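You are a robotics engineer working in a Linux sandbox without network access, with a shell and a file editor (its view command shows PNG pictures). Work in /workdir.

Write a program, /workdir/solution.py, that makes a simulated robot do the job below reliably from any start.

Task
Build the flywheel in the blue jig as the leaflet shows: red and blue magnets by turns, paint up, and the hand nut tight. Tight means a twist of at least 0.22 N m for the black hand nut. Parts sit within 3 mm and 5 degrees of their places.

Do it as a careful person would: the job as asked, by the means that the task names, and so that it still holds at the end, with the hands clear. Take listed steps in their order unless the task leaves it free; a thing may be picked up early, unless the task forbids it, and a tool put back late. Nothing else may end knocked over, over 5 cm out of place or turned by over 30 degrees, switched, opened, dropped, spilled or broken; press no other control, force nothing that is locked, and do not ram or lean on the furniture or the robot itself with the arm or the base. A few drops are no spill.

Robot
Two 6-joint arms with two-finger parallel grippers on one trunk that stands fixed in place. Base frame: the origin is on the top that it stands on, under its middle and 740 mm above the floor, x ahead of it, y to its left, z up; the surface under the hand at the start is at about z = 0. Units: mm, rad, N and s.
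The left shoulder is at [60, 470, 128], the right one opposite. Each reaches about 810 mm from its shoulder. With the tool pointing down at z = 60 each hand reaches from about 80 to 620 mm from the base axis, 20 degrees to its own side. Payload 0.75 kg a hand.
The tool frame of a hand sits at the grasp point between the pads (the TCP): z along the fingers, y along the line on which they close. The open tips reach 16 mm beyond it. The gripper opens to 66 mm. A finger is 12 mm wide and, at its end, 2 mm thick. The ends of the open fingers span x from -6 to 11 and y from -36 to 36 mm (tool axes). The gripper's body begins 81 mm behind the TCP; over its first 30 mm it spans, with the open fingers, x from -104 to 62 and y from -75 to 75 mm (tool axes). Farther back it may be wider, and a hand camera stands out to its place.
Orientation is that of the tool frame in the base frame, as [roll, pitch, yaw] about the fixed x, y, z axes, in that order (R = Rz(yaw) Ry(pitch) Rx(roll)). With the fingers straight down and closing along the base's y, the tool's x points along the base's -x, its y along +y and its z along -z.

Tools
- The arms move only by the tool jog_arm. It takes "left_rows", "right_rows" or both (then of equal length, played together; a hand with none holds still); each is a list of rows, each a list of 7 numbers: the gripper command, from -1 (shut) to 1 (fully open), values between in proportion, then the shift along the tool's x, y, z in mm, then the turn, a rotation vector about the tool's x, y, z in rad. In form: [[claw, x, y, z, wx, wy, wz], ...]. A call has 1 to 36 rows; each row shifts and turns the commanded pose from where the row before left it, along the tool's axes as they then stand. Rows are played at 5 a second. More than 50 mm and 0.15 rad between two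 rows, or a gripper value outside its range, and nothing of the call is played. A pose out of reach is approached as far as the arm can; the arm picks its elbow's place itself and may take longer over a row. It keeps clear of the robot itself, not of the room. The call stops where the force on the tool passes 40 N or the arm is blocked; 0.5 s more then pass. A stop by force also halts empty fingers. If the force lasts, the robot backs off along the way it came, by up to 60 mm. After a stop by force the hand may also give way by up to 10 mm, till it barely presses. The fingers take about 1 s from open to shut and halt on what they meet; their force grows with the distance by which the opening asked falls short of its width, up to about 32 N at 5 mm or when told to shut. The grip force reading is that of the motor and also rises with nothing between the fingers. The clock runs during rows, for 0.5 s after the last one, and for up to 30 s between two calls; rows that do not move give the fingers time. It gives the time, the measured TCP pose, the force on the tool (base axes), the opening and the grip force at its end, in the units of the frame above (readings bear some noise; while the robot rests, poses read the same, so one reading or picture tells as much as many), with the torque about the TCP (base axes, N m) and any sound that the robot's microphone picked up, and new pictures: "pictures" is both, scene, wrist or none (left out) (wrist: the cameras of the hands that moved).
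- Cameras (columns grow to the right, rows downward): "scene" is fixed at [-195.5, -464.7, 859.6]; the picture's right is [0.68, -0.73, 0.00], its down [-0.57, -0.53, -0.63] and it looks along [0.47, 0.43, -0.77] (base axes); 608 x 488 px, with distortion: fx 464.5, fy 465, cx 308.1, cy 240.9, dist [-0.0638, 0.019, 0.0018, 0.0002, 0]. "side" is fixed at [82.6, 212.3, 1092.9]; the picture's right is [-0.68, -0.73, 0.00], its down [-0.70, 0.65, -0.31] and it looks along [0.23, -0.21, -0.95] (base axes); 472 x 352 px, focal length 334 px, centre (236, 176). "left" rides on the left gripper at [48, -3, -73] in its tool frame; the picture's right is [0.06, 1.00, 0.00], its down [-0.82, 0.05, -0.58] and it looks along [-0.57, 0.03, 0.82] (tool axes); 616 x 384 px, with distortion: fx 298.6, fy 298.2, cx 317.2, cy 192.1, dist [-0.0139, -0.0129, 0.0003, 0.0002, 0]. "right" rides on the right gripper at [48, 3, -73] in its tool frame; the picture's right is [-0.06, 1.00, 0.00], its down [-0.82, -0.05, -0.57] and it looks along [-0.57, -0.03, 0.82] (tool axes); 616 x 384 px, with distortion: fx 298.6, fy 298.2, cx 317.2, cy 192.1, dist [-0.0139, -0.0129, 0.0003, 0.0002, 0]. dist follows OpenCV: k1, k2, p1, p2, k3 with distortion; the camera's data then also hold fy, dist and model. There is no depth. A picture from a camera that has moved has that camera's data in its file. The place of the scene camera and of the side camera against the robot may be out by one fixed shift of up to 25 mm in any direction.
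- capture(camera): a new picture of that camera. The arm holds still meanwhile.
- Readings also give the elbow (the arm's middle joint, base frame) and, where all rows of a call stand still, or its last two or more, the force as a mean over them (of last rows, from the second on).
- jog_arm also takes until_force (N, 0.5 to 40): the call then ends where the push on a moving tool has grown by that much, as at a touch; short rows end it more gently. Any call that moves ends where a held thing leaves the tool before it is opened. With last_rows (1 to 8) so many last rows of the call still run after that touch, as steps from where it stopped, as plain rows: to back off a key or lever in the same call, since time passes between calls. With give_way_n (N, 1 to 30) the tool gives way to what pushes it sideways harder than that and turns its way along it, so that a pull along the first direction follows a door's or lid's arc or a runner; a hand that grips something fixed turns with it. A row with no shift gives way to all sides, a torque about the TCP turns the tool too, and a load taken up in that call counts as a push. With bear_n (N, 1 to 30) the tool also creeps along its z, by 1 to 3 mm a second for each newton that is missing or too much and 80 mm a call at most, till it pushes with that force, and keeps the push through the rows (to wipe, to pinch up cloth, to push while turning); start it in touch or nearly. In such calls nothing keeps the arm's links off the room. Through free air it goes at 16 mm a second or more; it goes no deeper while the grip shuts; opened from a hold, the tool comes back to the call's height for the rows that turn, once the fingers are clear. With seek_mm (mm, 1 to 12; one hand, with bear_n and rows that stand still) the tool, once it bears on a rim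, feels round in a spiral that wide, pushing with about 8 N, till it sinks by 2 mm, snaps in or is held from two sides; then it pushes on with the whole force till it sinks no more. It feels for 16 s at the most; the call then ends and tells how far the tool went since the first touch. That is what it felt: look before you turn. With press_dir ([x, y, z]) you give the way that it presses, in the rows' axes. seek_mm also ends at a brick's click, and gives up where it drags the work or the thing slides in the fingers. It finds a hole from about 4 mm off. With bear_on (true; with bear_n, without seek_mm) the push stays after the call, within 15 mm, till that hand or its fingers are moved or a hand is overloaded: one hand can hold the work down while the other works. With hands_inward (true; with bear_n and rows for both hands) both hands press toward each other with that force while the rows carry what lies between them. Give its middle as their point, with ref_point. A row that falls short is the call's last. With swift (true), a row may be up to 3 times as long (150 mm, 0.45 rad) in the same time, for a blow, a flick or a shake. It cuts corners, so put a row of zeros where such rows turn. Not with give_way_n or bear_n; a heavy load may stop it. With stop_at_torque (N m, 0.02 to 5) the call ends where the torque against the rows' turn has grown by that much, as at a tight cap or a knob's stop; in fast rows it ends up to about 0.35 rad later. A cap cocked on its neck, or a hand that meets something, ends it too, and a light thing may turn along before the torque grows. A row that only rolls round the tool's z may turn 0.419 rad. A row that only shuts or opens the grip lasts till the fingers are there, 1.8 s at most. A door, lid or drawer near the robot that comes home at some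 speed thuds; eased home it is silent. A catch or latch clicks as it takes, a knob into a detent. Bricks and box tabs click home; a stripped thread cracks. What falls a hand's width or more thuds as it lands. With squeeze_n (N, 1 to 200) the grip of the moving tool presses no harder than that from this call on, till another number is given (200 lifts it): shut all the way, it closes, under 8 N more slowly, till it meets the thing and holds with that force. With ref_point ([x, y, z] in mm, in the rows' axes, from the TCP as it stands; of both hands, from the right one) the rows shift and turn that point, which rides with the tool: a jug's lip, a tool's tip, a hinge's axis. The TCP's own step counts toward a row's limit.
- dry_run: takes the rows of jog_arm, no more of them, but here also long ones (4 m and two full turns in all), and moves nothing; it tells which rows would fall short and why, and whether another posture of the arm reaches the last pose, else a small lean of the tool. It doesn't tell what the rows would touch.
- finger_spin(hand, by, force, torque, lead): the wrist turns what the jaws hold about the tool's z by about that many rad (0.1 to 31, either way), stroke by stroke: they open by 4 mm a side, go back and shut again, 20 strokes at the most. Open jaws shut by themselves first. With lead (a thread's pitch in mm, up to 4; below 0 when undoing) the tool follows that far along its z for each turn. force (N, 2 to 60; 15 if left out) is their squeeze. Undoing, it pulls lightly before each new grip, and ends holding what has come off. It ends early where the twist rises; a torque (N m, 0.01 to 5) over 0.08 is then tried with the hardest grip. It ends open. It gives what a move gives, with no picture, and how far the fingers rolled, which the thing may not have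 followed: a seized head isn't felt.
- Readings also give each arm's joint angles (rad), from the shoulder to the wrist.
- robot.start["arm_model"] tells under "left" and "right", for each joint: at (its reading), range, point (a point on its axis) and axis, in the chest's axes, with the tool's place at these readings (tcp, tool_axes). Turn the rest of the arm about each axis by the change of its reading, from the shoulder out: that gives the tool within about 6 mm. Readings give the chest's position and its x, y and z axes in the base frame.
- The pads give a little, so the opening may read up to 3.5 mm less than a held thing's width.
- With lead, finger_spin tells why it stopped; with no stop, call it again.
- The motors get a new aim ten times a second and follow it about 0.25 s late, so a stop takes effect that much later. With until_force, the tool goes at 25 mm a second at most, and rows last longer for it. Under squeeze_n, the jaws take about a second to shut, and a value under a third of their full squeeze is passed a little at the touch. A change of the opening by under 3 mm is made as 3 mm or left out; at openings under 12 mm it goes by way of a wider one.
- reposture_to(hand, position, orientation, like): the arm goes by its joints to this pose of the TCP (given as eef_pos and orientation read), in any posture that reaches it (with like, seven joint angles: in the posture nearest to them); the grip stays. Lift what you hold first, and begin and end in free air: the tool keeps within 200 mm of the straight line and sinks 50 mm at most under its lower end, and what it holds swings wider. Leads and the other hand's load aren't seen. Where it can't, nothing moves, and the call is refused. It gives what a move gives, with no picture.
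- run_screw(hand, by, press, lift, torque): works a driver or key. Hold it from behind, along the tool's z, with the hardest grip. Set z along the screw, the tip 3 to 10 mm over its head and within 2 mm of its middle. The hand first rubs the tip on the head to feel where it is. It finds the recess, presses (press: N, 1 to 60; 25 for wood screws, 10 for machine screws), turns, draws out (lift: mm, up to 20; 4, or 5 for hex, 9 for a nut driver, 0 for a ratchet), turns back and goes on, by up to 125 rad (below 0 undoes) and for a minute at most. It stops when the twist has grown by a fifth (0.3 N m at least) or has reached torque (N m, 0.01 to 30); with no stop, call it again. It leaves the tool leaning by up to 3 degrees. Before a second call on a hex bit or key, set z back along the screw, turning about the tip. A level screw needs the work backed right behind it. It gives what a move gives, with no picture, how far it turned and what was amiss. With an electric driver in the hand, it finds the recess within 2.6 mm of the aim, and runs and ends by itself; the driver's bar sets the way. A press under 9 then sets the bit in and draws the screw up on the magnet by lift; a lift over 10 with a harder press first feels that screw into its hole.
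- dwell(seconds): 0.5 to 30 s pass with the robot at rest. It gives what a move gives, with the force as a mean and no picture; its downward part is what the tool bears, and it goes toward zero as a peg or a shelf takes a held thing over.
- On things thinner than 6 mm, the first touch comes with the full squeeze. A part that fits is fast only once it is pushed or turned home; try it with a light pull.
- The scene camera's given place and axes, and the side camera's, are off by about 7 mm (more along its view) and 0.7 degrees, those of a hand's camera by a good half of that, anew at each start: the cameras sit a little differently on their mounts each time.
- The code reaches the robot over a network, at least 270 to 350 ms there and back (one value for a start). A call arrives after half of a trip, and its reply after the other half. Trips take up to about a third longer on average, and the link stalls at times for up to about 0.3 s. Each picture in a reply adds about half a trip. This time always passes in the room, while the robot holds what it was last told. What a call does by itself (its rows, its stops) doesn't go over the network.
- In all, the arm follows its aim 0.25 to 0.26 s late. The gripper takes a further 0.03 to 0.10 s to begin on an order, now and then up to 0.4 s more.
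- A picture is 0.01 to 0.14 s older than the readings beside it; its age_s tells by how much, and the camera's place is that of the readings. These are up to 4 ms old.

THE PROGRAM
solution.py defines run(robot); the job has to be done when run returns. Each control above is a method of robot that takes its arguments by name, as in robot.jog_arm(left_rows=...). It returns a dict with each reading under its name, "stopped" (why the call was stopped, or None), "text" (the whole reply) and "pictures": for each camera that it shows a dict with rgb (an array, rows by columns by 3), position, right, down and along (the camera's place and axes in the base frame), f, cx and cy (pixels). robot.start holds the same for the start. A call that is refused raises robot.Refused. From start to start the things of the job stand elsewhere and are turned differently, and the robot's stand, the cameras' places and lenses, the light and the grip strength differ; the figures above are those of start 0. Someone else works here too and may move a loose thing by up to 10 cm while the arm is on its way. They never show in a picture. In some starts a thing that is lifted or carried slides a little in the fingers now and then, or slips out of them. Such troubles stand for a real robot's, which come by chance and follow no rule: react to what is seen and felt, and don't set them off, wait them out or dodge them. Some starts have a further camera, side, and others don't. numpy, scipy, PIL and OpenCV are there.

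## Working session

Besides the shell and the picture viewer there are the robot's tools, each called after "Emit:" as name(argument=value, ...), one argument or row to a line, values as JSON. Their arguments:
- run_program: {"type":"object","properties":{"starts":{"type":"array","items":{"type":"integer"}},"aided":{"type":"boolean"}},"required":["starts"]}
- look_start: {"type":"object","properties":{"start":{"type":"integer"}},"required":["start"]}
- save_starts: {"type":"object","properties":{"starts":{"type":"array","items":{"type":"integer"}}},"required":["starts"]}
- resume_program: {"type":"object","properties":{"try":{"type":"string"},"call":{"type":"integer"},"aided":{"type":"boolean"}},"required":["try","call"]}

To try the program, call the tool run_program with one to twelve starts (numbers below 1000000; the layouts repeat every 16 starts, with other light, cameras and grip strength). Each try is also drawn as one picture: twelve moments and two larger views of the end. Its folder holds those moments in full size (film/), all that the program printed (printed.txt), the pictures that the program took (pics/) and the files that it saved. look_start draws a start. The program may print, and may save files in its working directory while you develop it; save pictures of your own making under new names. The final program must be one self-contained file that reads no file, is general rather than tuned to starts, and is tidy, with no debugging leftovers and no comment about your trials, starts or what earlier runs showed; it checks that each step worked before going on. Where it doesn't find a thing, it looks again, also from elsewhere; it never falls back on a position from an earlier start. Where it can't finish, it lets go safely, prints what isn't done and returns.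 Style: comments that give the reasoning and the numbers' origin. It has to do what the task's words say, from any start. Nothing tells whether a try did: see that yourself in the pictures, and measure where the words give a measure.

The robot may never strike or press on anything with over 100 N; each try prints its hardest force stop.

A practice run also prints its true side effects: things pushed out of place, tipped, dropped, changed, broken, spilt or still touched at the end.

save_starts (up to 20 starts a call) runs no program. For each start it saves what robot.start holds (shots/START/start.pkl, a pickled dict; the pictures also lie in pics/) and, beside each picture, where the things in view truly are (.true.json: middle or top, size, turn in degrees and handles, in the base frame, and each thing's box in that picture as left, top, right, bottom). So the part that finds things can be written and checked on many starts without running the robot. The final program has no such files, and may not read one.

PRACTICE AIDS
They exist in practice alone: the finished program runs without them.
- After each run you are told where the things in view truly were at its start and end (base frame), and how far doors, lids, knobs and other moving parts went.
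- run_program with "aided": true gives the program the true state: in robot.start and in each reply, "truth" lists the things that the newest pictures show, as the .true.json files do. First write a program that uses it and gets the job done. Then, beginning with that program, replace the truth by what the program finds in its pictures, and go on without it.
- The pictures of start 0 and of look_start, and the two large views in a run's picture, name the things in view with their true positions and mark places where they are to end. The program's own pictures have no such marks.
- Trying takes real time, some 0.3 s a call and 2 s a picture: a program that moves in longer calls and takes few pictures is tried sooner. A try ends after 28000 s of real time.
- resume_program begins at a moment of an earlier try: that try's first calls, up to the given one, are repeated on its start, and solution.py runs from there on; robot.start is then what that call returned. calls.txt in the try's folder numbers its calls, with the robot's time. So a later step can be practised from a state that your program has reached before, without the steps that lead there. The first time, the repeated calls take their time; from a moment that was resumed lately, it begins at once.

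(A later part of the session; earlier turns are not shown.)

Emit:
run_program(
  starts=[96,97,98,99,100,101,102,103,104,109,110,111],
  aided=true,
)

```text
start 96: the program crashed; ended at 199 s after 46 calls; force stops 0; side effects: none; picture: runs/017_start96/film.png
truly, at the start (base frame, mm): flywheel cup middle [128.0, 111.0, 17.0], turned -151.0 degrees; flywheel hub middle [367.0, 200.0, 12.0], turned -51.0 degrees; steel rivet middle [104.0, -267.0, 11.0], turned 154.0 degrees; steel rivet middle [246.0, -328.0, 11.0], turned 41.0 degrees; steel rivet middle [503.0, -369.0, 11.0], turned -135.0 degrees; steel rivet middle [498.0, -237.0, 11.0], turned 97.0 degrees; steel rivet middle [386.0, -385.0, 11.0], turned -64.0 degrees; steel rivet middle [217.0, -385.0, 11.0], turned 83.0 degrees; magnet cage middle [338.0, 350.0, 13.0], turned -63.0 degrees; red magnet middle [122.0, -22.0, 12.0], turned 180.0 degrees; blue magnet middle [181.0, -236.0, 12.0], turned -100.0 degrees; red magnet middle [309.0, -152.0, 17.0], turned 0.0 degrees; blue magnet middle [302.0, -251.0, 12.0], turned -17.0 degrees; red magnet middle [224.0, -99.0, 12.0], turned 100.0 degrees; blue magnet middle [351.0, -208.0, 17.0], turned 0.0 degrees; red magnet middle [393.0, -152.0, 17.0], turned 0.0 degrees
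truly, at the end (base frame, mm): flywheel cup middle [171.0, 44.0, 17.0], turned -150.0 degrees; flywheel hub middle [367.0, 200.0, 12.0], turned -51.0 degrees; steel rivet middle [104.0, -267.0, 11.0], turned 154.0 degrees; steel rivet middle [246.0, -328.0, 11.0], turned 41.0 degrees; steel rivet middle [503.0, -369.0, 11.0], turned -135.0 degrees; steel rivet middle [498.0, -237.0, 11.0], turned 97.0 degrees; steel rivet middle [386.0, -385.0, 11.0], turned -64.0 degrees; steel rivet middle [217.0, -385.0, 11.0], turned 83.0 degrees; magnet cage middle [338.0, 350.0, 13.0], turned -63.0 degrees; red magnet middle [122.0, -22.0, 12.0], turned 180.0 degrees; blue magnet middle [181.0, -236.0, 12.0], turned -100.0 degrees; red magnet middle [309.0, -152.0, 17.0], turned 0.0 degrees; blue magnet middle [302.0, -251.0, 12.0], turned -17.0 degrees; red magnet middle [224.0, -99.0, 12.0], turned 100.0 degrees; blue magnet middle [351.0, -208.0, 17.0], turned 0.0 degrees; red magnet middle [393.0, -152.0, 17.0], turned 0.0 degrees
t 198.6 cpu 51 MB 262
Traceback (most recent call last):
  File "solution.py", line 2571, in run
    builder.build()
    ~~~~~~~~~~~~~^^
  File "solution.py", line 2533, in build
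    dev_checkpoint(self, troubled)  #DEV
    ~~~~~~~~~~~~~~^^^^^^^^^^^^^^^^
  File "solution.py", line 2637, in dev_checkpoint
    os.makedirs('ck', exist_ok=True); pickle.dump(_state(job), open('ck/%04d.pkl' % _D['calls'], 'wb'))
                                      ~~~~~~~~~~~^^^^^^^^^^^^^^^^^^^^^^^^^^^^^^^^^^^^^^^^^^^^^^^^^^^^^^
_pickle.PicklingError: Can't pickle <class '<run_path>.Fit'>: import of module '<run_path>' failed

start 97: the program crashed; ended at 238 s after 55 calls; force stops 0; side effects: none; picture: runs/017_start97/film.png
truly, at the start (base frame, mm): flywheel cup middle [177.0, 27.0, 17.0], turned -49.0 degrees; flywheel hub middle [336.0, 14.0, 12.0], turned -165.0 degrees; steel rivet middle [396.0, -467.0, 11.0], turned 133.0 degrees; steel rivet middle [352.0, -245.0, 11.0], turned 82.0 degrees; steel rivet middle [385.0, -165.0, 11.0], turned 77.0 degrees; steel rivet middle [440.0, -77.0, 11.0], turned -107.0 degrees; steel rivet middle [438.0, -431.0, 11.0], turned -40.0 degrees; magnet cage middle [289.0, 203.0, 13.0], turned 74.0 degrees; red magnet middle [68.0, -140.0, 12.0], turned -67.0 degrees; blue magnet middle [169.0, -359.0, 4.0], turned -39.0 degrees; red magnet middle [139.0, -153.0, 12.0], turned -137.0 degrees; blue magnet middle [259.0, -358.0, 17.0], turned 0.0 degrees; red magnet middle [301.0, -302.0, 17.0], turned 0.0 degrees; blue magnet middle [301.0, -358.0, 17.0], turned 0.0 degrees; red magnet middle [370.0, -307.0, 17.0], turned -178.0 degrees; blue magnet middle [343.0, -358.0, 17.0], turned 0.0 degrees
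truly, at the end (base frame, mm): flywheel cup middle [152.0, 29.0, 17.0], turned -30.0 degrees; flywheel hub middle [336.0, 14.0, 12.0], turned -165.0 degrees; steel rivet middle [396.0, -467.0, 11.0], turned 133.0 degrees; steel rivet middle [352.0, -245.0, 11.0], turned 82.0 degrees; steel rivet middle [385.0, -165.0, 11.0], turned 77.0 degrees; steel rivet middle [440.0, -77.0, 11.0], turned -107.0 degrees; steel rivet middle [438.0, -431.0, 11.0], turned -40.0 degrees; magnet cage middle [289.0, 203.0, 13.0], turned 74.0 degrees; red magnet middle [68.0, -140.0, 12.0], turned -67.0 degrees; blue magnet middle [169.0, -359.0, 4.0], turned -39.0 degrees; red magnet middle [139.0, -153.0, 12.0], turned -137.0 degrees; blue magnet middle [259.0, -358.0, 17.0], turned 0.0 degrees; red magnet middle [301.0, -302.0, 17.0], turned 0.0 degrees; blue magnet middle [301.0, -358.0, 17.0], turned 0.0 degrees; red magnet middle [370.0, -307.0, 17.0], turned -178.0 degrees; blue magnet middle [343.0, -358.0, 17.0], turned 0.0 degrees
t 238.2 cpu 49 MB 262
Traceback (most recent call last):
  File "solution.py", line 2571, in run
    builder.build()
    ~~~~~~~~~~~~~^^
  File "solution.py", line 2533, in build
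    dev_checkpoint(self, troubled)  #DEV
    ~~~~~~~~~~~~~~^^^^^^^^^^^^^^^^
  File "solution.py", line 2637, in dev_checkpoint
    os.makedirs('ck', exist_ok=True); pickle.dump(_state(job), open('ck/%04d.pkl' % _D['calls'], 'wb'))
                                      ~~~~~~~~~~~^^^^^^^^^^^^^^^^^^^^^^^^^^^^^^^^^^^^^^^^^^^^^^^^^^^^^^
_pickle.PicklingError: Can't pickle <class '<run_path>.Fit'>: import of module '<run_path>' failed

start 98: the program crashed; ended at 215 s after 48 calls; force stops 0; side effects: none; picture: runs/017_start98/film.png
truly, at the start (base frame, mm): flywheel cup middle [218.0, -15.0, 17.0], turned 82.0 degrees; flywheel hub middle [473.0, -144.0, 12.0], turned 160.0 degrees; steel rivet middle [520.0, -563.0, 11.0], turned 140.0 degrees; steel rivet middle [233.0, -338.0, 7.0], turned -152.0 degrees; steel rivet middle [403.0, -587.0, 11.0], turned 157.0 degrees; steel rivet middle [177.0, -362.0, 11.0], turned 71.0 degrees; steel rivet middle [205.0, -242.0, 11.0], turned 20.0 degrees; magnet cage middle [250.0, 187.0, 13.0], turned 39.0 degrees; red magnet middle [169.0, -301.0, 12.0], turned -18.0 degrees; blue magnet middle [200.0, -474.0, 12.0], turned -135.0 degrees; red magnet middle [309.0, -352.0, 17.0], turned 0.0 degrees; blue magnet middle [233.0, -378.0, 16.0], turned -88.0 degrees; red magnet middle [357.0, -310.0, 12.0], turned -31.0 degrees; blue magnet middle [351.0, -408.0, 17.0], turned 0.0 degrees; red magnet middle [393.0, -352.0, 17.0], turned 0.0 degrees; blue magnet middle [416.0, -462.0, 12.0], turned -70.0 degrees
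truly, at the end (base frame, mm): flywheel cup middle [125.0, -151.0, 17.0], turned 91.0 degrees; flywheel hub middle [473.0, -144.0, 12.0], turned 160.0 degrees; steel rivet middle [520.0, -563.0, 11.0], turned 140.0 degrees; steel rivet middle [233.0, -338.0, 7.0], turned -152.0 degrees; steel rivet middle [177.0, -362.0, 11.0], turned 71.0 degrees; steel rivet middle [205.0, -242.0, 11.0], turned 20.0 degrees; magnet cage middle [250.0, 187.0, 13.0], turned 39.0 degrees; red magnet middle [169.0, -301.0, 12.0], turned -18.0 degrees; blue magnet middle [200.0, -474.0, 12.0], turned -135.0 degrees; red magnet middle [309.0, -352.0, 17.0], turned 0.0 degrees; blue magnet middle [233.0, -378.0, 16.0], turned -88.0 degrees; red magnet middle [357.0, -310.0, 12.0], turned -31.0 degrees; blue magnet middle [351.0, -408.0, 17.0], turned 0.0 degrees; red magnet middle [393.0, -352.0, 17.0], turned 0.0 degrees; blue magnet middle [416.0, -462.0, 12.0], turned -70.0 degrees; magnet liner middle [432.0, 1.0, 8.0], turned -146.0 degrees
t 215.1 cpu 48 MB 258
Traceback (most recent call last):
  File "solution.py", line 2571, in run
    builder.build()
    ~~~~~~~~~~~~~^^
  File "solution.py", line 2533, in build
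    dev_checkpoint(self, troubled)  #DEV
    ~~~~~~~~~~~~~~^^^^^^^^^^^^^^^^
  File "solution.py", line 2637, in dev_checkpoint
    os.makedirs('ck', exist_ok=True); pickle.dump(_state(job), open('ck/%04d.pkl' % _D['calls'], 'wb'))
                                      ~~~~~~~~~~~^^^^^^^^^^^^^^^^^^^^^^^^^^^^^^^^^^^^^^^^^^^^^^^^^^^^^^
_pickle.PicklingError: Can't pickle <class '<run_path>.Fit'>: import of module '<run_path>' failed

start 99: the program crashed; ended at 216 s after 47 calls; force stops 0; side effects: none; picture: runs/017_start99/film.png
truly, at the start (base frame, mm): flywheel cup middle [230.0, 255.0, 17.0], turned -1.0 degrees; flywheel hub middle [374.0, 116.0, 12.0], turned -39.0 degrees; steel rivet middle [189.0, -101.0, 11.0], turned 153.0 degrees; steel rivet middle [85.0, -278.0, 11.0], turned 173.0 degrees; steel rivet middle [571.0, -220.0, 11.0], turned -42.0 degrees; steel rivet middle [320.0, -384.0, 11.0], turned 49.0 degrees; steel rivet middle [71.0, -228.0, 11.0], turned -101.0 degrees; steel rivet middle [121.0, -355.0, 11.0], turned -66.0 degrees; magnet cage middle [440.0, 392.0, 13.0], turned -21.0 degrees; red magnet middle [142.0, -85.0, 12.0], turned 125.0 degrees; blue magnet middle [123.0, -183.0, 4.0], turned 119.0 degrees; red magnet middle [209.0, -152.0, 17.0], turned 0.0 degrees; blue magnet middle [209.0, -208.0, 17.0], turned 0.0 degrees; red magnet middle [251.0, -152.0, 17.0], turned 0.0 degrees; blue magnet middle [251.0, -208.0, 17.0], turned 0.0 degrees; red magnet middle [310.0, -115.0, 12.0], turned 128.0 degrees
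truly, at the end (base frame, mm): flywheel cup middle [71.0, 104.0, 17.0], turned -109.0 degrees; flywheel hub middle [374.0, 116.0, 12.0], turned -39.0 degrees; steel rivet middle [189.0, -101.0, 11.0], turned 153.0 degrees; steel rivet middle [85.0, -278.0, 11.0], turned 173.0 degrees; steel rivet middle [571.0, -220.0, 11.0], turned -42.0 degrees; steel rivet middle [320.0, -384.0, 11.0], turned 49.0 degrees; steel rivet middle [71.0, -228.0, 11.0], turned -101.0 degrees; steel rivet middle [121.0, -355.0, 11.0], turned -66.0 degrees; magnet cage middle [440.0, 392.0, 13.0], turned -21.0 degrees; red magnet middle [142.0, -85.0, 12.0], turned 125.0 degrees; blue magnet middle [123.0, -183.0, 4.0], turned 119.0 degrees; red magnet middle [209.0, -152.0, 17.0], turned 0.0 degrees; blue magnet middle [209.0, -208.0, 17.0], turned 0.0 degrees; red magnet middle [251.0, -152.0, 17.0], turned 0.0 degrees; blue magnet middle [251.0, -208.0, 17.0], turned 0.0 degrees; red magnet middle [310.0, -115.0, 12.0], turned 128.0 degrees
t 215.4 cpu 46 MB 241
Traceback (most recent call last):
  File "solution.py", line 2571, in run
    builder.build()
    ~~~~~~~~~~~~~^^
  File "solution.py", line 2533, in build
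    dev_checkpoint(self, troubled)  #DEV
    ~~~~~~~~~~~~~~^^^^^^^^^^^^^^^^
  File "solution.py", line 2637, in dev_checkpoint
    os.makedirs('ck', exist_ok=True); pickle.dump(_state(job), open('ck/%04d.pkl' % _D['calls'], 'wb'))
                                      ~~~~~~~~~~~^^^^^^^^^^^^^^^^^^^^^^^^^^^^^^^^^^^^^^^^^^^^^^^^^^^^^^
_pickle.PicklingError: Can't pickle <class '<run_path>.Fit'>: import of module '<run_path>' failed

start 100: the program crashed; ended at 191 s after 44 calls; force stops 0; side effects: none; picture: runs/017_start100/film.png
truly, at the start (base frame, mm): flywheel cup middle [191.0, 214.0, 17.0], turned 150.0 degrees; flywheel hub middle [359.0, 158.0, 12.0], turned -4.0 degrees; steel rivet middle [285.0, -389.0, 11.0], turned -160.0 degrees; steel rivet middle [268.0, -144.0, 16.0], turned -160.0 degrees; steel rivet middle [474.0, -293.0, 11.0], turned 154.0 degrees; steel rivet middle [574.0, -378.0, 11.0], turned -27.0 degrees; steel rivet middle [542.0, -342.0, 11.0], turned -112.0 degrees; magnet cage middle [232.0, 428.0, 13.0], turned -38.0 degrees; red magnet middle [166.0, -139.0, 12.0], turned 169.0 degrees; blue magnet middle [240.0, -267.0, 12.0], turned 29.0 degrees; red magnet middle [203.0, -68.0, 12.0], turned 168.0 degrees; blue magnet middle [309.0, -208.0, 17.0], turned 0.0 degrees; red magnet middle [351.0, -152.0, 17.0], turned 0.0 degrees; blue magnet middle [351.0, -208.0, 17.0], turned 0.0 degrees; red magnet middle [415.0, -147.0, 17.0], turned -148.0 degrees; blue magnet middle [462.0, -236.0, 12.0], turned -107.0 degrees
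truly, at the end (base frame, mm): flywheel cup middle [123.0, -15.0, 17.0], turned 10.0 degrees; flywheel hub middle [359.0, 158.0, 12.0], turned -4.0 degrees; steel rivet middle [176.0, 53.0, 11.0], turned -89.0 degrees; steel rivet middle [285.0, -389.0, 11.0], turned -160.0 degrees; steel rivet middle [268.0, -144.0, 16.0], turned -160.0 degrees; steel rivet middle [474.0, -293.0, 11.0], turned 154.0 degrees; steel rivet middle [574.0, -378.0, 11.0], turned -27.0 degrees; steel rivet middle [542.0, -342.0, 11.0], turned -112.0 degrees; magnet cage middle [232.0, 428.0, 13.0], turned -38.0 degrees; red magnet middle [166.0, -139.0, 12.0], turned 169.0 degrees; blue magnet middle [240.0, -267.0, 12.0], turned 29.0 degrees; red magnet middle [203.0, -68.0, 12.0], turned 168.0 degrees; blue magnet middle [309.0, -208.0, 17.0], turned 0.0 degrees; red magnet middle [351.0, -152.0, 17.0], turned 0.0 degrees; blue magnet middle [351.0, -208.0, 17.0], turned 0.0 degrees; red magnet middle [415.0, -147.0, 17.0], turned -148.0 degrees
t 190.8 cpu 46 MB 250
Traceback (most recent call last):
  File "solution.py", line 2571, in run
    builder.build()
    ~~~~~~~~~~~~~^^
  File "solution.py", line 2533, in build
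    dev_checkpoint(self, troubled)  #DEV
    ~~~~~~~~~~~~~~^^^^^^^^^^^^^^^^
  File "solution.py", line 2637, in dev_checkpoint
    os.makedirs('ck', exist_ok=True); pickle.dump(_state(job), open('ck/%04d.pkl' % _D['calls'], 'wb'))
                                      ~~~~~~~~~~~^^^^^^^^^^^^^^^^^^^^^^^^^^^^^^^^^^^^^^^^^^^^^^^^^^^^^^
_pickle.PicklingError: Can't pickle <class '<run_path>.Fit'>: import of module '<run_path>' failed

start 101: the program crashed; ended at 213 s after 45 calls; force stops 0; side effects: none; picture: runs/017_start101/film.png
truly, at the start (base frame, mm): flywheel cup middle [234.0, 205.0, 17.0], turned -48.0 degrees; flywheel hub middle [408.0, 57.0, 12.0], turned -25.0 degrees; steel rivet middle [426.0, -349.0, 11.0], turned -137.0 degrees; steel rivet middle [304.0, -394.0, 11.0], turned 81.0 degrees; steel rivet middle [416.0, -302.0, 11.0], turned -177.0 degrees; steel rivet middle [384.0, -163.0, 4.0], turned -83.0 degrees; steel rivet middle [495.0, -327.0, 11.0], turned 149.0 degrees; magnet cage middle [274.0, 417.0, 13.0], turned -24.0 degrees; red magnet middle [137.0, -54.0, 12.0], turned -152.0 degrees; blue magnet middle [134.0, -257.0, 12.0], turned 121.0 degrees; red magnet middle [251.0, -91.0, 12.0], turned -44.0 degrees; blue magnet middle [259.0, -208.0, 17.0], turned 0.0 degrees; red magnet middle [334.0, -99.0, 12.0], turned -170.0 degrees; blue magnet middle [229.0, -256.0, 12.0], turned 161.0 degrees; red magnet middle [343.0, -152.0, 17.0], turned 0.0 degrees; blue magnet middle [404.0, -221.0, 12.0], turned -169.0 degrees
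truly, at the end (base frame, mm): flywheel cup middle [121.0, 29.0, 17.0], turned -149.0 degrees; flywheel hub middle [408.0, 57.0, 12.0], turned -25.0 degrees; steel rivet middle [426.0, -349.0, 11.0], turned -137.0 degrees; steel rivet middle [24.0, -96.0, 11.0], turned -9.0 degrees; steel rivet middle [304.0, -394.0, 11.0], turned 81.0 degrees; steel rivet middle [416.0, -302.0, 11.0], turned -177.0 degrees; steel rivet middle [384.0, -163.0, 4.0], turned -83.0 degrees; steel rivet middle [495.0, -327.0, 11.0], turned 149.0 degrees; magnet cage middle [274.0, 417.0, 13.0], turned -24.0 degrees; red magnet middle [137.0, -54.0, 12.0], turned -152.0 degrees; blue magnet middle [134.0, -257.0, 12.0], turned 121.0 degrees; red magnet middle [251.0, -91.0, 12.0], turned -44.0 degrees; blue magnet middle [259.0, -208.0, 17.0], turned 0.0 degrees; red magnet middle [334.0, -99.0, 12.0], turned -170.0 degrees; blue magnet middle [229.0, -256.0, 12.0], turned 161.0 degrees; red magnet middle [343.0, -152.0, 17.0], turned 0.0 degrees
t 212.5 cpu 47 MB 249
Traceback (most recent call last):
  File "solution.py", line 2571, in run
    builder.build()
    ~~~~~~~~~~~~~^^
  File "solution.py", line 2533, in build
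    dev_checkpoint(self, troubled)  #DEV
    ~~~~~~~~~~~~~~^^^^^^^^^^^^^^^^
  File "solution.py", line 2637, in dev_checkpoint
    os.makedirs('ck', exist_ok=True); pickle.dump(_state(job), open('ck/%04d.pkl' % _D['calls'], 'wb'))
                                      ~~~~~~~~~~~^^^^^^^^^^^^^^^^^^^^^^^^^^^^^^^^^^^^^^^^^^^^^^^^^^^^^^
_pickle.PicklingError: Can't pickle <class '<run_path>.Fit'>: import of module '<run_path>' failed

start 102: the program crashed; ended at 213 s after 47 calls; force stops 0; side effects: none; picture: runs/017_start102/film.png
truly, at the start (base frame, mm): flywheel cup middle [208.0, 8.0, 17.0], turned -18.0 degrees; flywheel hub middle [170.0, -160.0, 12.0], turned 98.0 degrees; steel rivet middle [459.0, -214.0, 11.0], turned -68.0 degrees; steel rivet middle [458.0, -477.0, 11.0], turned 143.0 degrees; steel rivet middle [578.0, -453.0, 11.0], turned -170.0 degrees; steel rivet middle [105.0, -336.0, 11.0], turned -8.0 degrees; magnet cage middle [256.0, 179.0, 13.0], turned 29.0 degrees; red magnet middle [267.0, -352.0, 17.0], turned 0.0 degrees; blue magnet middle [263.0, -448.0, 12.0], turned -60.0 degrees; red magnet middle [289.0, -302.0, 12.0], turned 99.0 degrees; blue magnet middle [319.0, -464.0, 12.0], turned -83.0 degrees; red magnet middle [371.0, -287.0, 12.0], turned -127.0 degrees; blue magnet middle [351.0, -408.0, 17.0], turned 0.0 degrees; red magnet middle [439.0, -383.0, 5.0], turned -153.0 degrees; blue magnet middle [403.0, -464.0, 12.0], turned 141.0 degrees; magnet liner middle [386.0, 26.0, 8.0], turned -132.0 degrees
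truly, at the end (base frame, mm): flywheel cup middle [170.0, -4.0, 17.0], turned -10.0 degrees; flywheel hub middle [170.0, -160.0, 12.0], turned 98.0 degrees; steel rivet middle [459.0, -214.0, 11.0], turned -68.0 degrees; steel rivet middle [458.0, -477.0, 11.0], turned 143.0 degrees; steel rivet middle [578.0, -453.0, 11.0], turned -170.0 degrees; steel rivet middle [105.0, -336.0, 11.0], turned -8.0 degrees; magnet cage middle [256.0, 179.0, 13.0], turned 29.0 degrees; red magnet middle [267.0, -352.0, 17.0], turned 0.0 degrees; blue magnet middle [263.0, -448.0, 12.0], turned -60.0 degrees; red magnet middle [289.0, -302.0, 12.0], turned 99.0 degrees; blue magnet middle [319.0, -464.0, 12.0], turned -83.0 degrees; red magnet middle [371.0, -287.0, 12.0], turned -127.0 degrees; blue magnet middle [351.0, -408.0, 17.0], turned 0.0 degrees; red magnet middle [439.0, -383.0, 5.0], turned -153.0 degrees; blue magnet middle [403.0, -464.0, 12.0], turned 141.0 degrees; magnet liner middle [386.0, 26.0, 8.0], turned -132.0 degrees
t 212.6 cpu 49 MB 257
Traceback (most recent call last):
  File "solution.py", line 2571, in run
    builder.build()
    ~~~~~~~~~~~~~^^
  File "solution.py", line 2533, in build
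    dev_checkpoint(self, troubled)  #DEV
    ~~~~~~~~~~~~~~^^^^^^^^^^^^^^^^
  File "solution.py", line 2637, in dev_checkpoint
    os.makedirs('ck', exist_ok=True); pickle.dump(_state(job), open('ck/%04d.pkl' % _D['calls'], 'wb'))
                                      ~~~~~~~~~~~^^^^^^^^^^^^^^^^^^^^^^^^^^^^^^^^^^^^^^^^^^^^^^^^^^^^^^
_pickle.PicklingError: Can't pickle <class '<run_path>.Fit'>: import of module '<run_path>' failed

start 103: the program crashed; ended at 216 s after 48 calls; force stops 0; side effects: none; picture: runs/017_start103/film.png
truly, at the start (base frame, mm): flywheel cup middle [156.0, 230.0, 17.0], turned 47.0 degrees; flywheel hub middle [116.0, 64.0, 12.0], turned 13.0 degrees; steel rivet middle [43.0, -126.0, 11.0], turned -43.0 degrees; steel rivet middle [414.0, -232.0, 11.0], turned 41.0 degrees; steel rivet middle [475.0, -294.0, 11.0], turned 97.0 degrees; steel rivet middle [296.0, -212.0, 11.0], turned 23.0 degrees; steel rivet middle [125.0, -126.0, 11.0], turned -16.0 degrees; steel rivet middle [406.0, -85.0, 11.0], turned 122.0 degrees; magnet cage middle [415.0, 154.0, 13.0], turned 4.0 degrees; red magnet middle [130.0, -69.0, 12.0], turned 106.0 degrees; blue magnet middle [206.0, -205.0, 4.0], turned -83.0 degrees; red magnet middle [270.0, -51.0, 12.0], turned 73.0 degrees; blue magnet middle [259.0, -158.0, 17.0], turned 0.0 degrees; red magnet middle [322.0, -38.0, 12.0], turned 13.0 degrees; blue magnet middle [301.0, -158.0, 17.0], turned 0.0 degrees; red magnet middle [367.0, -102.0, 17.0], turned -30.0 degrees
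truly, at the end (base frame, mm): flywheel cup middle [29.0, 122.0, 17.0], turned 30.0 degrees; flywheel hub middle [116.0, 64.0, 12.0], turned 13.0 degrees; steel rivet middle [414.0, -232.0, 11.0], turned 41.0 degrees; steel rivet middle [296.0, -212.0, 11.0], turned 23.0 degrees; steel rivet middle [406.0, -85.0, 11.0], turned 122.0 degrees; magnet cage middle [415.0, 154.0, 13.0], turned 4.0 degrees; red magnet middle [130.0, -69.0, 12.0], turned 106.0 degrees; blue magnet middle [206.0, -205.0, 4.0], turned -83.0 degrees; red magnet middle [270.0, -51.0, 12.0], turned 73.0 degrees; blue magnet middle [259.0, -158.0, 17.0], turned 0.0 degrees; red magnet middle [322.0, -38.0, 12.0], turned 13.0 degrees; blue magnet middle [301.0, -158.0, 17.0], turned 0.0 degrees; red magnet middle [367.0, -102.0, 17.0], turned -30.0 degrees; blue magnet middle [377.0, -158.0, 6.0], turned 8.0 degrees; magnet liner middle [347.0, 290.0, 8.0], turned 60.0 degrees; clamp bar middle [436.0, -12.0, 6.0], turned 90.0 degrees
t 215.4 cpu 52 MB 249
Traceback (most recent call last):
  File "solution.py", line 2571, in run
    builder.build()
    ~~~~~~~~~~~~~^^
  File "solution.py", line 2533, in build
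    dev_checkpoint(self, troubled)  #DEV
    ~~~~~~~~~~~~~~^^^^^^^^^^^^^^^^
  File "solution.py", line 2637, in dev_checkpoint
    os.makedirs('ck', exist_ok=True); pickle.dump(_state(job), open('ck/%04d.pkl' % _D['calls'], 'wb'))
                                      ~~~~~~~~~~~^^^^^^^^^^^^^^^^^^^^^^^^^^^^^^^^^^^^^^^^^^^^^^^^^^^^^^
_pickle.PicklingError: Can't pickle <class '<run_path>.Fit'>: import of module '<run_path>' failed

start 104: the program crashed; ended at 199 s after 46 calls; force stops 0; side effects: none; picture: runs/017_start104/film.png
truly, at the start (base frame, mm): flywheel cup middle [212.0, 193.0, 17.0], turned -153.0 degrees; flywheel hub middle [470.0, 55.0, 12.0], turned 139.0 degrees; steel rivet middle [527.0, -276.0, 11.0], turned -163.0 degrees; steel rivet middle [146.0, -282.0, 11.0], turned -100.0 degrees; steel rivet middle [146.0, -318.0, 11.0], turned -114.0 degrees; steel rivet middle [352.0, -451.0, 11.0], turned 164.0 degrees; steel rivet middle [241.0, -304.0, 11.0], turned 19.0 degrees; steel rivet middle [386.0, -394.0, 11.0], turned -45.0 degrees; magnet cage middle [266.0, 343.0, 13.0], turned -178.0 degrees; red magnet middle [199.0, -67.0, 12.0], turned -179.0 degrees; blue magnet middle [232.0, -236.0, 12.0], turned 31.0 degrees; red magnet middle [235.0, -103.0, 12.0], turned -126.0 degrees; blue magnet middle [309.0, -208.0, 17.0], turned 0.0 degrees; red magnet middle [362.0, -103.0, 12.0], turned 34.0 degrees; blue magnet middle [351.0, -208.0, 17.0], turned 0.0 degrees; red magnet middle [393.0, -152.0, 17.0], turned 0.0 degrees
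truly, at the end (base frame, mm): flywheel cup middle [141.0, 27.0, 17.0], turned -150.0 degrees; flywheel hub middle [470.0, 55.0, 12.0], turned 139.0 degrees; steel rivet middle [527.0, -276.0, 11.0], turned -163.0 degrees; steel rivet middle [146.0, -282.0, 11.0], turned -100.0 degrees; steel rivet middle [146.0, -318.0, 11.0], turned -114.0 degrees; steel rivet middle [352.0, -451.0, 11.0], turned 164.0 degrees; steel rivet middle [241.0, -304.0, 11.0], turned 19.0 degrees; steel rivet middle [386.0, -394.0, 11.0], turned -45.0 degrees; magnet cage middle [266.0, 343.0, 13.0], turned -178.0 degrees; red magnet middle [199.0, -67.0, 12.0], turned -179.0 degrees; blue magnet middle [232.0, -236.0, 12.0], turned 31.0 degrees; red magnet middle [235.0, -103.0, 12.0], turned -126.0 degrees; blue magnet middle [309.0, -208.0, 17.0], turned 0.0 degrees; red magnet middle [362.0, -103.0, 12.0], turned 34.0 degrees; blue magnet middle [351.0, -208.0, 17.0], turned 0.0 degrees; red magnet middle [393.0, -152.0, 17.0], turned 0.0 degrees
t 199.2 cpu 49 MB 254
Traceback (most recent call last):
  File "solution.py", line 2571, in run
    builder.build()
    ~~~~~~~~~~~~~^^
  File "solution.py", line 2533, in build
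    dev_checkpoint(self, troubled)  #DEV
    ~~~~~~~~~~~~~~^^^^^^^^^^^^^^^^
  File "solution.py", line 2637, in dev_checkpoint
    os.makedirs('ck', exist_ok=True); pickle.dump(_state(job), open('ck/%04d.pkl' % _D['calls'], 'wb'))
                                      ~~~~~~~~~~~^^^^^^^^^^^^^^^^^^^^^^^^^^^^^^^^^^^^^^^^^^^^^^^^^^^^^^
_pickle.PicklingError: Can't pickle <class '<run_path>.Fit'>: import of module '<run_path>' failed

start 109: the program crashed; ended at 206 s after 45 calls; force stops 0; side effects: none; picture: runs/017_start109/film.png
truly, at the start (base frame, mm): flywheel cup middle [406.0, 137.0, 17.0], turned -84.0 degrees; flywheel hub middle [197.0, 31.0, 12.0], turned -80.0 degrees; steel rivet middle [481.0, -172.0, 11.0], turned -82.0 degrees; steel rivet middle [416.0, -444.0, 11.0], turned 30.0 degrees; steel rivet middle [464.0, -466.0, 11.0], turned -13.0 degrees; steel rivet middle [448.0, -357.0, 11.0], turned 14.0 degrees; steel rivet middle [118.0, -281.0, 11.0], turned -43.0 degrees; steel rivet middle [184.0, -252.0, 11.0], turned 179.0 degrees; magnet cage middle [262.0, 229.0, 13.0], turned 69.0 degrees; red magnet middle [353.0, -136.0, 12.0], turned 71.0 degrees; blue magnet middle [220.0, -267.0, 5.0], turned -21.0 degrees; red magnet middle [309.0, -202.0, 17.0], turned 0.0 degrees; blue magnet middle [309.0, -258.0, 17.0], turned 0.0 degrees; red magnet middle [351.0, -202.0, 17.0], turned 0.0 degrees; blue magnet middle [351.0, -258.0, 17.0], turned 0.0 degrees; red magnet middle [429.0, -150.0, 12.0], turned 71.0 degrees
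truly, at the end (base frame, mm): flywheel cup middle [127.0, -52.0, 17.0], turned -150.0 degrees; flywheel hub middle [197.0, 31.0, 12.0], turned -80.0 degrees; steel rivet middle [416.0, -444.0, 11.0], turned 30.0 degrees; steel rivet middle [464.0, -466.0, 11.0], turned -13.0 degrees; steel rivet middle [448.0, -357.0, 11.0], turned 14.0 degrees; steel rivet middle [118.0, -281.0, 11.0], turned -43.0 degrees; steel rivet middle [184.0, -252.0, 11.0], turned 179.0 degrees; magnet cage middle [262.0, 229.0, 13.0], turned 69.0 degrees; red magnet middle [353.0, -136.0, 12.0], turned 71.0 degrees; blue magnet middle [220.0, -267.0, 5.0], turned -21.0 degrees; red magnet middle [309.0, -202.0, 17.0], turned 0.0 degrees; blue magnet middle [309.0, -258.0, 17.0], turned 0.0 degrees; red magnet middle [351.0, -202.0, 17.0], turned 0.0 degrees; blue magnet middle [351.0, -258.0, 17.0], turned 0.0 degrees; red magnet middle [429.0, -150.0, 12.0], turned 71.0 degrees; blue magnet middle [507.0, -216.0, 12.0], turned 24.0 degrees
t 205.4 cpu 50 MB 252
Traceback (most recent call last):
  File "solution.py", line 2571, in run
    builder.build()
    ~~~~~~~~~~~~~^^
  File "solution.py", line 2533, in build
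    dev_checkpoint(self, troubled)  #DEV
    ~~~~~~~~~~~~~~^^^^^^^^^^^^^^^^
  File "solution.py", line 2637, in dev_checkpoint
    os.makedirs('ck', exist_ok=True); pickle.dump(_state(job), open('ck/%04d.pkl' % _D['calls'], 'wb'))
                                      ~~~~~~~~~~~^^^^^^^^^^^^^^^^^^^^^^^^^^^^^^^^^^^^^^^^^^^^^^^^^^^^^^
_pickle.PicklingError: Can't pickle <class '<run_path>.Fit'>: import of module '<run_path>' failed

start 110: the program crashed; ended at 206 s after 45 calls; force stops 0; side effects: none; picture: runs/017_start110/film.png
truly, at the start (base frame, mm): flywheel cup middle [166.0, -101.0, 17.0], turned 172.0 degrees; flywheel hub middle [323.0, 131.0, 12.0], turned 166.0 degrees; steel rivet middle [387.0, -298.0, 4.0], turned -9.0 degrees; steel rivet middle [141.0, -218.0, 11.0], turned -59.0 degrees; steel rivet middle [251.0, -239.0, 16.0], turned 34.0 degrees; steel rivet middle [231.0, -416.0, 11.0], turned 55.0 degrees; steel rivet middle [391.0, -150.0, 11.0], turned 40.0 degrees; steel rivet middle [466.0, -24.0, 11.0], turned 74.0 degrees; magnet cage middle [161.0, 127.0, 13.0], turned -94.0 degrees; red magnet middle [267.0, -202.0, 17.0], turned 0.0 degrees; blue magnet middle [186.0, -367.0, 12.0], turned 153.0 degrees; red magnet middle [309.0, -202.0, 17.0], turned 0.0 degrees; blue magnet middle [309.0, -258.0, 17.0], turned 0.0 degrees; red magnet middle [351.0, -202.0, 17.0], turned 0.0 degrees; blue magnet middle [340.0, -312.0, 12.0], turned -125.0 degrees; red magnet middle [463.0, -245.0, 12.0], turned -114.0 degrees
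truly, at the end (base frame, mm): flywheel cup middle [127.0, -93.0, 17.0], turned 130.0 degrees; flywheel hub middle [323.0, 131.0, 12.0], turned 166.0 degrees; steel rivet middle [387.0, -298.0, 4.0], turned -9.0 degrees; steel rivet middle [141.0, -218.0, 11.0], turned -59.0 degrees; steel rivet middle [251.0, -239.0, 16.0], turned 34.0 degrees; steel rivet middle [231.0, -416.0, 11.0], turned 55.0 degrees; steel rivet middle [391.0, -150.0, 11.0], turned 40.0 degrees; steel rivet middle [466.0, -24.0, 11.0], turned 74.0 degrees; magnet cage middle [161.0, 127.0, 13.0], turned -94.0 degrees; red magnet middle [267.0, -202.0, 17.0], turned 0.0 degrees; blue magnet middle [186.0, -367.0, 12.0], turned 153.0 degrees; red magnet middle [309.0, -202.0, 17.0], turned 0.0 degrees; blue magnet middle [309.0, -258.0, 17.0], turned 0.0 degrees; red magnet middle [351.0, -202.0, 17.0], turned 0.0 degrees; blue magnet middle [340.0, -312.0, 12.0], turned -125.0 degrees; red magnet middle [463.0, -245.0, 12.0], turned -114.0 degrees
t 206.2 cpu 40 MB 255
Traceback (most recent call last):
  File "solution.py", line 2571, in run
    builder.build()
    ~~~~~~~~~~~~~^^
  File "solution.py", line 2533, in build
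    dev_checkpoint(self, troubled)  #DEV
    ~~~~~~~~~~~~~~^^^^^^^^^^^^^^^^
  File "solution.py", line 2637, in dev_checkpoint
    os.makedirs('ck', exist_ok=True); pickle.dump(_state(job), open('ck/%04d.pkl' % _D['calls'], 'wb'))
                                      ~~~~~~~~~~~^^^^^^^^^^^^^^^^^^^^^^^^^^^^^^^^^^^^^^^^^^^^^^^^^^^^^^
_pickle.PicklingError: Can't pickle <class '<run_path>.Fit'>: import of module '<run_path>' failed

start 111: the program crashed; ended at 215 s after 47 calls; force stops 0; side effects: none; picture: runs/017_start111/film.png
truly, at the start (base frame, mm): flywheel cup middle [67.0, 144.0, 17.0], turned -24.0 degrees; flywheel hub middle [398.0, 30.0, 12.0], turned 24.0 degrees; steel rivet middle [203.0, -223.0, 11.0], turned 157.0 degrees; steel rivet middle [396.0, -244.0, 11.0], turned 127.0 degrees; steel rivet middle [417.0, -341.0, 11.0], turned 37.0 degrees; steel rivet middle [266.0, -29.0, 11.0], turned -156.0 degrees; steel rivet middle [205.0, -358.0, 11.0], turned 140.0 degrees; steel rivet middle [446.0, -294.0, 11.0], turned 26.0 degrees; magnet cage middle [282.0, 467.0, 13.0], turned 99.0 degrees; red magnet middle [211.0, -43.0, 12.0], turned 136.0 degrees; blue magnet middle [190.0, -156.0, 17.0], turned 163.0 degrees; red magnet middle [259.0, -102.0, 17.0], turned 0.0 degrees; blue magnet middle [259.0, -158.0, 17.0], turned 0.0 degrees; red magnet middle [301.0, -102.0, 17.0], turned 0.0 degrees; blue magnet middle [301.0, -158.0, 17.0], turned 0.0 degrees; red magnet middle [387.0, -43.0, 12.0], turned -110.0 degrees
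truly, at the end (base frame, mm): flywheel cup middle [117.0, 3.0, 17.0], turned 9.0 degrees; flywheel hub middle [398.0, 30.0, 12.0], turned 24.0 degrees; steel rivet middle [203.0, -223.0, 11.0], turned 157.0 degrees; steel rivet middle [396.0, -244.0, 11.0], turned 127.0 degrees; steel rivet middle [417.0, -341.0, 11.0], turned 37.0 degrees; steel rivet middle [266.0, -29.0, 11.0], turned -156.0 degrees; steel rivet middle [205.0, -358.0, 11.0], turned 140.0 degrees; steel rivet middle [446.0, -294.0, 11.0], turned 26.0 degrees; magnet cage middle [282.0, 467.0, 13.0], turned 99.0 degrees; red magnet middle [211.0, -43.0, 12.0], turned 136.0 degrees; blue magnet middle [190.0, -156.0, 17.0], turned 163.0 degrees; red magnet middle [259.0, -102.0, 17.0], turned 0.0 degrees; blue magnet middle [259.0, -158.0, 17.0], turned 0.0 degrees; red magnet middle [301.0, -102.0, 17.0], turned 0.0 degrees; blue magnet middle [301.0, -158.0, 17.0], turned 0.0 degrees; red magnet middle [387.0, -43.0, 12.0], turned -110.0 degrees
t 215.3 cpu 48 MB 258
Traceback (most recent call last):
  File "solution.py", line 2571, in run
    builder.build()
    ~~~~~~~~~~~~~^^
  File "solution.py", line 2533, in build
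    dev_checkpoint(self, troubled)  #DEV
    ~~~~~~~~~~~~~~^^^^^^^^^^^^^^^^
  File "solution.py", line 2637, in dev_checkpoint
    os.makedirs('ck', exist_ok=True); pickle.dump(_state(job), open('ck/%04d.pkl' % _D['calls'], 'wb'))
                                      ~~~~~~~~~~~^^^^^^^^^^^^^^^^^^^^^^^^^^^^^^^^^^^^^^^^^^^^^^^^^^^^^^
_pickle.PicklingError: Can't pickle <class '<run_path>.Fit'>: import of module '<run_path>' failed
```

```bash
cd /workdir/dev; sort -k4 -n /tmp/mem.txt | tail -2; for s in 96 97 98 99 100 101; do echo == $s; grep -v " ~ " ../runs/017_start$s/out.txt | grep -v "measure\|  part " | cut -c1-170 | head -14; done
```

```text
05:08:34 Mem: 3984 2641 1015 13 560 1343 1.95 1.31 1.21 11/188 7408
05:08:14 Mem: 3984 2683 984 13 548 1301 0.64 1.05 1.12 2/187 7401
== 96
32 136 survey 28 views; jig (324.2 7.0 0.0 t0.0 h-0.2) [('m', '(9.6 -190.6 0.0 t0.0 h0.1)'), ('r', '(25.0 -335.8 0.0 t0.0 h0.1)')] leaflet (244.3 -12.2 1.5 t0.6 h-1.8)
32 136 PART cup 0.49 (130.2 110.7 -0.5 t0.0 h120.0) ('left', 0.8)
33 170    fit cup 0.52 = 0.70 0.74, 0.96 (131.6 107.6 2.4 t0.7 h118.3) [1.6 -3.1 2.9|0.2 0.7 -1.7]
33 170    plan cost 0.9 lean 10 opening 13.3 goal 1
34 174    fit cup 0.39 = 0.49 0.78, 0.54 (132.0 108.1 1.1 t0.7 h118.6) [0.0 0.5 -1.3|-0.1 -1.4 0.2]
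35 176    at [ 0.02  0.7  -1.03]
35 176    at [ 0.02  0.7  -1.03]
36 177    grip 3.7 of 3.3
37 179    feel 0.75 0.67 [0.8 0.1 2.7|-2.8 0.3 0.1] *
40 183    feel 0.71 0.67 [0.0 -0.0 0.2|-0.1 0.1 0.1] *
41 187    feel 0.75 0.67 [0.1 0.0 0.1|-0.2 0.0 0.1] 
42 189    put down [0.8 -1.1 1.7|-0.4 -0.2 -0.1]
46 199 END cpu 51
== 97
32 135 survey 27 views; jig (271.8 -141.7 0.0 t0.0 h-0.0) [('m', '(9.5 -189.3 0.0 t0.0 h-0.0)'), ('r', '(23.8 -335.2 0.0 t0.0 h0.0)')] leaflet (217.7 -62.4 2.6 t0.6 h-1.9
32 135 PART cup 0.59 (176.8 28.7 -0.5 t0.0 h40.0) ('right', 0.5)
34 176    fit cup 0.36 = 0.41 0.87, 0.97 (178.2 25.5 -0.5 t0.6 h41.2) [1.3 -3.0 0.0|-0.5 -0.2 1.2]
34 176    fit cup 0.36 = 0.41 0.87, 0.97 (178.2 25.5 -0.5 t0.6 h41.2) [1.3 -3.0 0.0|-0.5 -0.2 1.2]
34 176    fit cup 0.27 = 0.39 0.70, 0.97 (178.7 25.0 0.7 t3.4 h41.1) [1.2 -2.9 1.2|-2.5 -2.2 1.1]
34 176    fit cup 0.27 = 0.39 0.70, 0.97 (178.7 25.0 0.7 t3.4 h41.1) [1.2 -2.9 1.2|-2.5 -2.2 1.1]
35 181    fit cup 0.00 = 0.04 0.10, 0.94 (184.4 30.5 2.7 t1.5 h41.5) [7.1 1.8 3.2|0.2 -1.5 1.5]
35 181    fit cup 0.00 = 0.04 0.10, 0.94 (184.4 30.5 2.7 t1.5 h41.4) [7.1 1.8 3.2|0.2 -1.5 1.4]
35 181    fit cup 0.01 = 0.05 0.12, 0.94 (180.6 37.2 3.1 t2.6 h42.5) [3.3 9.2 3.6|-2.1 -1.6 2.5]
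35 181    fit cup 0.01 = 0.05 0.12, 0.94 (180.6 37.2 3.1 t2.6 h42.5) [3.3 9.2 3.6|-2.1 -1.6 2.5]
35 181    marks [0.04 0.03 0.03 0.03]
35 181 SEARCH cup [176.78  28.63  16.75] 120
37 187   found cup 0.60 (208.4 125.1 -0.5 t0.0 h45.0)
38 191    fit cup 0.40 = 0.48 0.85, 0.97 (206.3 121.5 -0.9 t0.5 h44.9) [-2.1 -3.4 -0.4|-0.5 0.2 -0.1]
== 98
32 141 survey 27 views; jig (314.8 -191.0 0.0 t0.0 h-0.5) [('m', '(9.9 -189.3 0.0 t0.0 h0.0)'), ('r', '(25.9 -333.8 0.0 t0.0 h0.2)')] leaflet (231.7 -7.3 1.5 t0.5 h0.7)
32 141 PART cup 0.49 (214.6 -10.2 -0.5 t0.0 h175.0) ('right', 0.4)
34 180    fit cup 0.42 = 0.50 0.83, 0.98 (215.7 -16.1 -3.3 t0.9 h171.7) [1.1 -5.7 -2.8|-0.8 -0.1 -3.3]
34 180    fit cup 0.42 = 0.50 0.83, 0.98 (215.7 -16.1 -3.3 t0.8 h171.7) [1.1 -5.7 -2.8|-0.8 -0.1 -3.3]
34 180    fit cup 0.30 = 0.46 0.65, 0.96 (215.2 -17.0 -1.5 t3.9 h172.2) [1.1 -5.7 -1.1|-3.6 1.4 -2.8]
34 180    fit cup 0.30 = 0.46 0.65, 0.96 (215.2 -17.0 -1.5 t3.9 h172.2) [1.1 -5.7 -1.1|-3.6 1.4 -2.8]
35 186    fit cup 0.43 = 0.53 0.80, 0.97 (214.9 -15.8 -2.9 t0.5 h171.7) [0.2 -5.5 -2.4|-0.4 -0.3 -3.3]
35 186    fit cup 0.43 = 0.53 0.80, 0.97 (214.9 -15.8 -2.9 t0.5 h171.7) [0.2 -5.5 -2.4|-0.4 -0.3 -3.3]
35 186    fit cup 0.43 = 0.53 0.80, 0.97 (214.9 -15.8 -3.0 t0.5 h171.7) [0.2 -5.4 -2.5|-0.4 -0.3 -3.3]
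35 186    fit cup 0.43 = 0.53 0.80, 0.97 (214.9 -15.8 -3.0 t0.5 h171.7) [0.2 -5.4 -2.5|-0.4 -0.3 -3.3]
35 186    marks [0.42 0.36 0.29 0.29]
35 186    plan cost 0.4 lean 10 opening 13.3 goal 1
36 191    fit cup 0.30 = 0.35 0.85, 0.65 (215.2 -16.2 -2.0 t0.1 h171.7) [0.4 -0.5 0.9|0.4 0.2 -0.0]
37 193    at [ 0.97 -0.   -0.51]
== 99
32 146 survey 27 views; jig (214.4 10.2 0.0 t0.0 h-0.0) [('m', '(10.4 -190.1 0.0 t0.0 h0.0)'), ('r', '(26.1 -334.8 0.0 t0.0 h-0.1)')] leaflet (235.6 55.8 3.2 t0.5 h0.7)
32 146 PART cup 0.63 (224.9 255.5 -0.5 t0.0 h90.0) ('left', 0.4)
33 180    fit cup 0.56 = 0.71 0.80, 0.98 (223.0 256.1 -1.3 t0.5 h89.3) [-1.8 0.5 -0.8|0.3 0.4 -0.7]
33 180    plan cost 0.5 lean 10 opening 13.3 goal 0
34 183    fit cup 0.50 = 0.61 0.82, 0.71 (222.3 256.4 0.3 t0.5 h89.2) [-0.8 0.5 1.6|-0.7 -0.1 -0.1]
35 186    at [-0.84  0.29 -0.99]
36 187    at [-0.37  0.32  0.21]
37 188    grip 3.5 of 3.3
38 190    feel 0.75 0.75 [-0.1 -0.0 2.2|2.3 -0.0 0.2] *
41 195    feel 0.72 0.75 [0.0 0.0 0.1|0.1 -0.1 -0.0] *
42 202    feel 0.73 0.75 [0.1 -0.0 0.1|0.2 0.1 -0.0] 
43 204    put down [0.6 -2.2 2.7|-0.7 0.1 0.1]
47 215 END cpu 46
== 100
28 120 survey 24 views; jig (322.8 12.5 0.0 t0.0 h0.4) [('m', '(9.7 -189.9 0.0 t0.0 h0.0)'), ('r', '(25.0 -335.4 0.0 t0.0 h0.1)')] leaflet (223.2 -17.1 2.2 t0.7 h-5.4)
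28 120 PART cup 0.61 (191.7 214.7 -0.5 t0.0 h60.0) ('left', 0.7)
29 154    fit cup 0.51 = 0.68 0.75, 0.97 (191.4 216.1 0.2 t0.5 h60.7) [-0.2 1.4 0.7|0.3 0.3 0.7]
29 154    plan cost 0.8 lean 10 opening 13.3 goal 0
30 156    fit cup 0.51 = 0.66 0.78, 0.76 (191.7 217.4 0.3 t0.7 h60.5) [0.4 1.4 0.1|-0.5 0.4 -0.1]
31 159    at [-1.33  0.94 -1.34]
32 160    at [-0.64  0.82 -0.84]
33 161    grip 3.7 of 3.3
34 163    feel 0.72 0.86 [-0.6 -0.1 2.1|1.9 0.3 0.4] *
37 167    feel 0.67 0.86 [-0.0 0.0 0.1|0.1 0.0 -0.1] *
39 176    feel 0.75 0.86 [0.0 0.0 0.2|0.2 -0.1 0.0] 
40 179    put down [-0.5 -0.2 1.0|-0.4 0.1 -0.0]
44 191 END cpu 46
== 101
30 138 survey 26 views; jig (276.0 9.8 0.0 t0.0 h-0.4) [('m', '(10.1 -190.4 0.0 t0.0 h-0.0)'), ('r', '(25.8 -335.0 0.0 t0.0 h-0.1)')] leaflet (208.1 1.1 2.4 t0.8 h1.1)
30 138 PART cup 0.56 (243.1 210.3 -0.5 t0.0 h165.0) ('left', 0.5)
31 172    fit cup 0.43 = 0.63 0.68, 0.95 (241.0 205.3 -0.8 t0.3 h41.9) [-2.1 -5.1 -0.3|-0.1 0.4 -123.1]
31 172    fit cup 0.30 = 0.54 0.56, 0.95 (241.2 205.2 -1.1 t0.2 h-138.1) [-1.9 -5.2 -0.6|0.2 0.0 56.9]
31 172    fit cup 0.31 = 0.58 0.53, 0.96 (240.4 205.7 0.2 t3.2 h42.1) [-2.2 -5.4 0.7|-0.4 3.9 -122.8]
31 172    fit cup 0.32 = 0.59 0.54, 0.95 (240.4 205.8 0.3 t3.2 h-137.9) [-2.2 -5.3 0.8|3.3 0.4 57.1]
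32 177    fit cup 0.35 = 0.51 0.70, 0.93 (240.3 205.6 -0.3 t0.7 h41.9) [-2.9 -5.0 0.2|0.4 0.8 -123.1]
32 177    fit cup 0.34 = 0.50 0.69, 0.94 (240.2 205.4 -0.6 t0.6 h-138.1) [-3.0 -5.1 -0.1|0.6 -0.3 56.9]
32 177    fit cup 0.35 = 0.50 0.70, 0.93 (240.4 205.7 -0.2 t0.8 h-138.1) [-2.8 -4.9 0.3|0.8 -0.4 56.9]
32 177    fit cup 0.35 = 0.51 0.70, 0.93 (240.3 205.7 -0.2 t0.8 h41.9) [-2.8 -4.9 0.3|0.3 0.9 -123.1]
32 177    marks [0.39 0.27 0.26 0.26]
32 177    plan cost 0.5 lean 10 opening 13.3 goal 0
33 182    fit cup 0.50 = 0.63 0.79, 0.71 (241.1 205.9 -0.1 t0.5 h41.9) [0.9 0.5 0.3|-0.8 0.5 0.0]
34 184    at [-0.13  0.04 -0.92]
```

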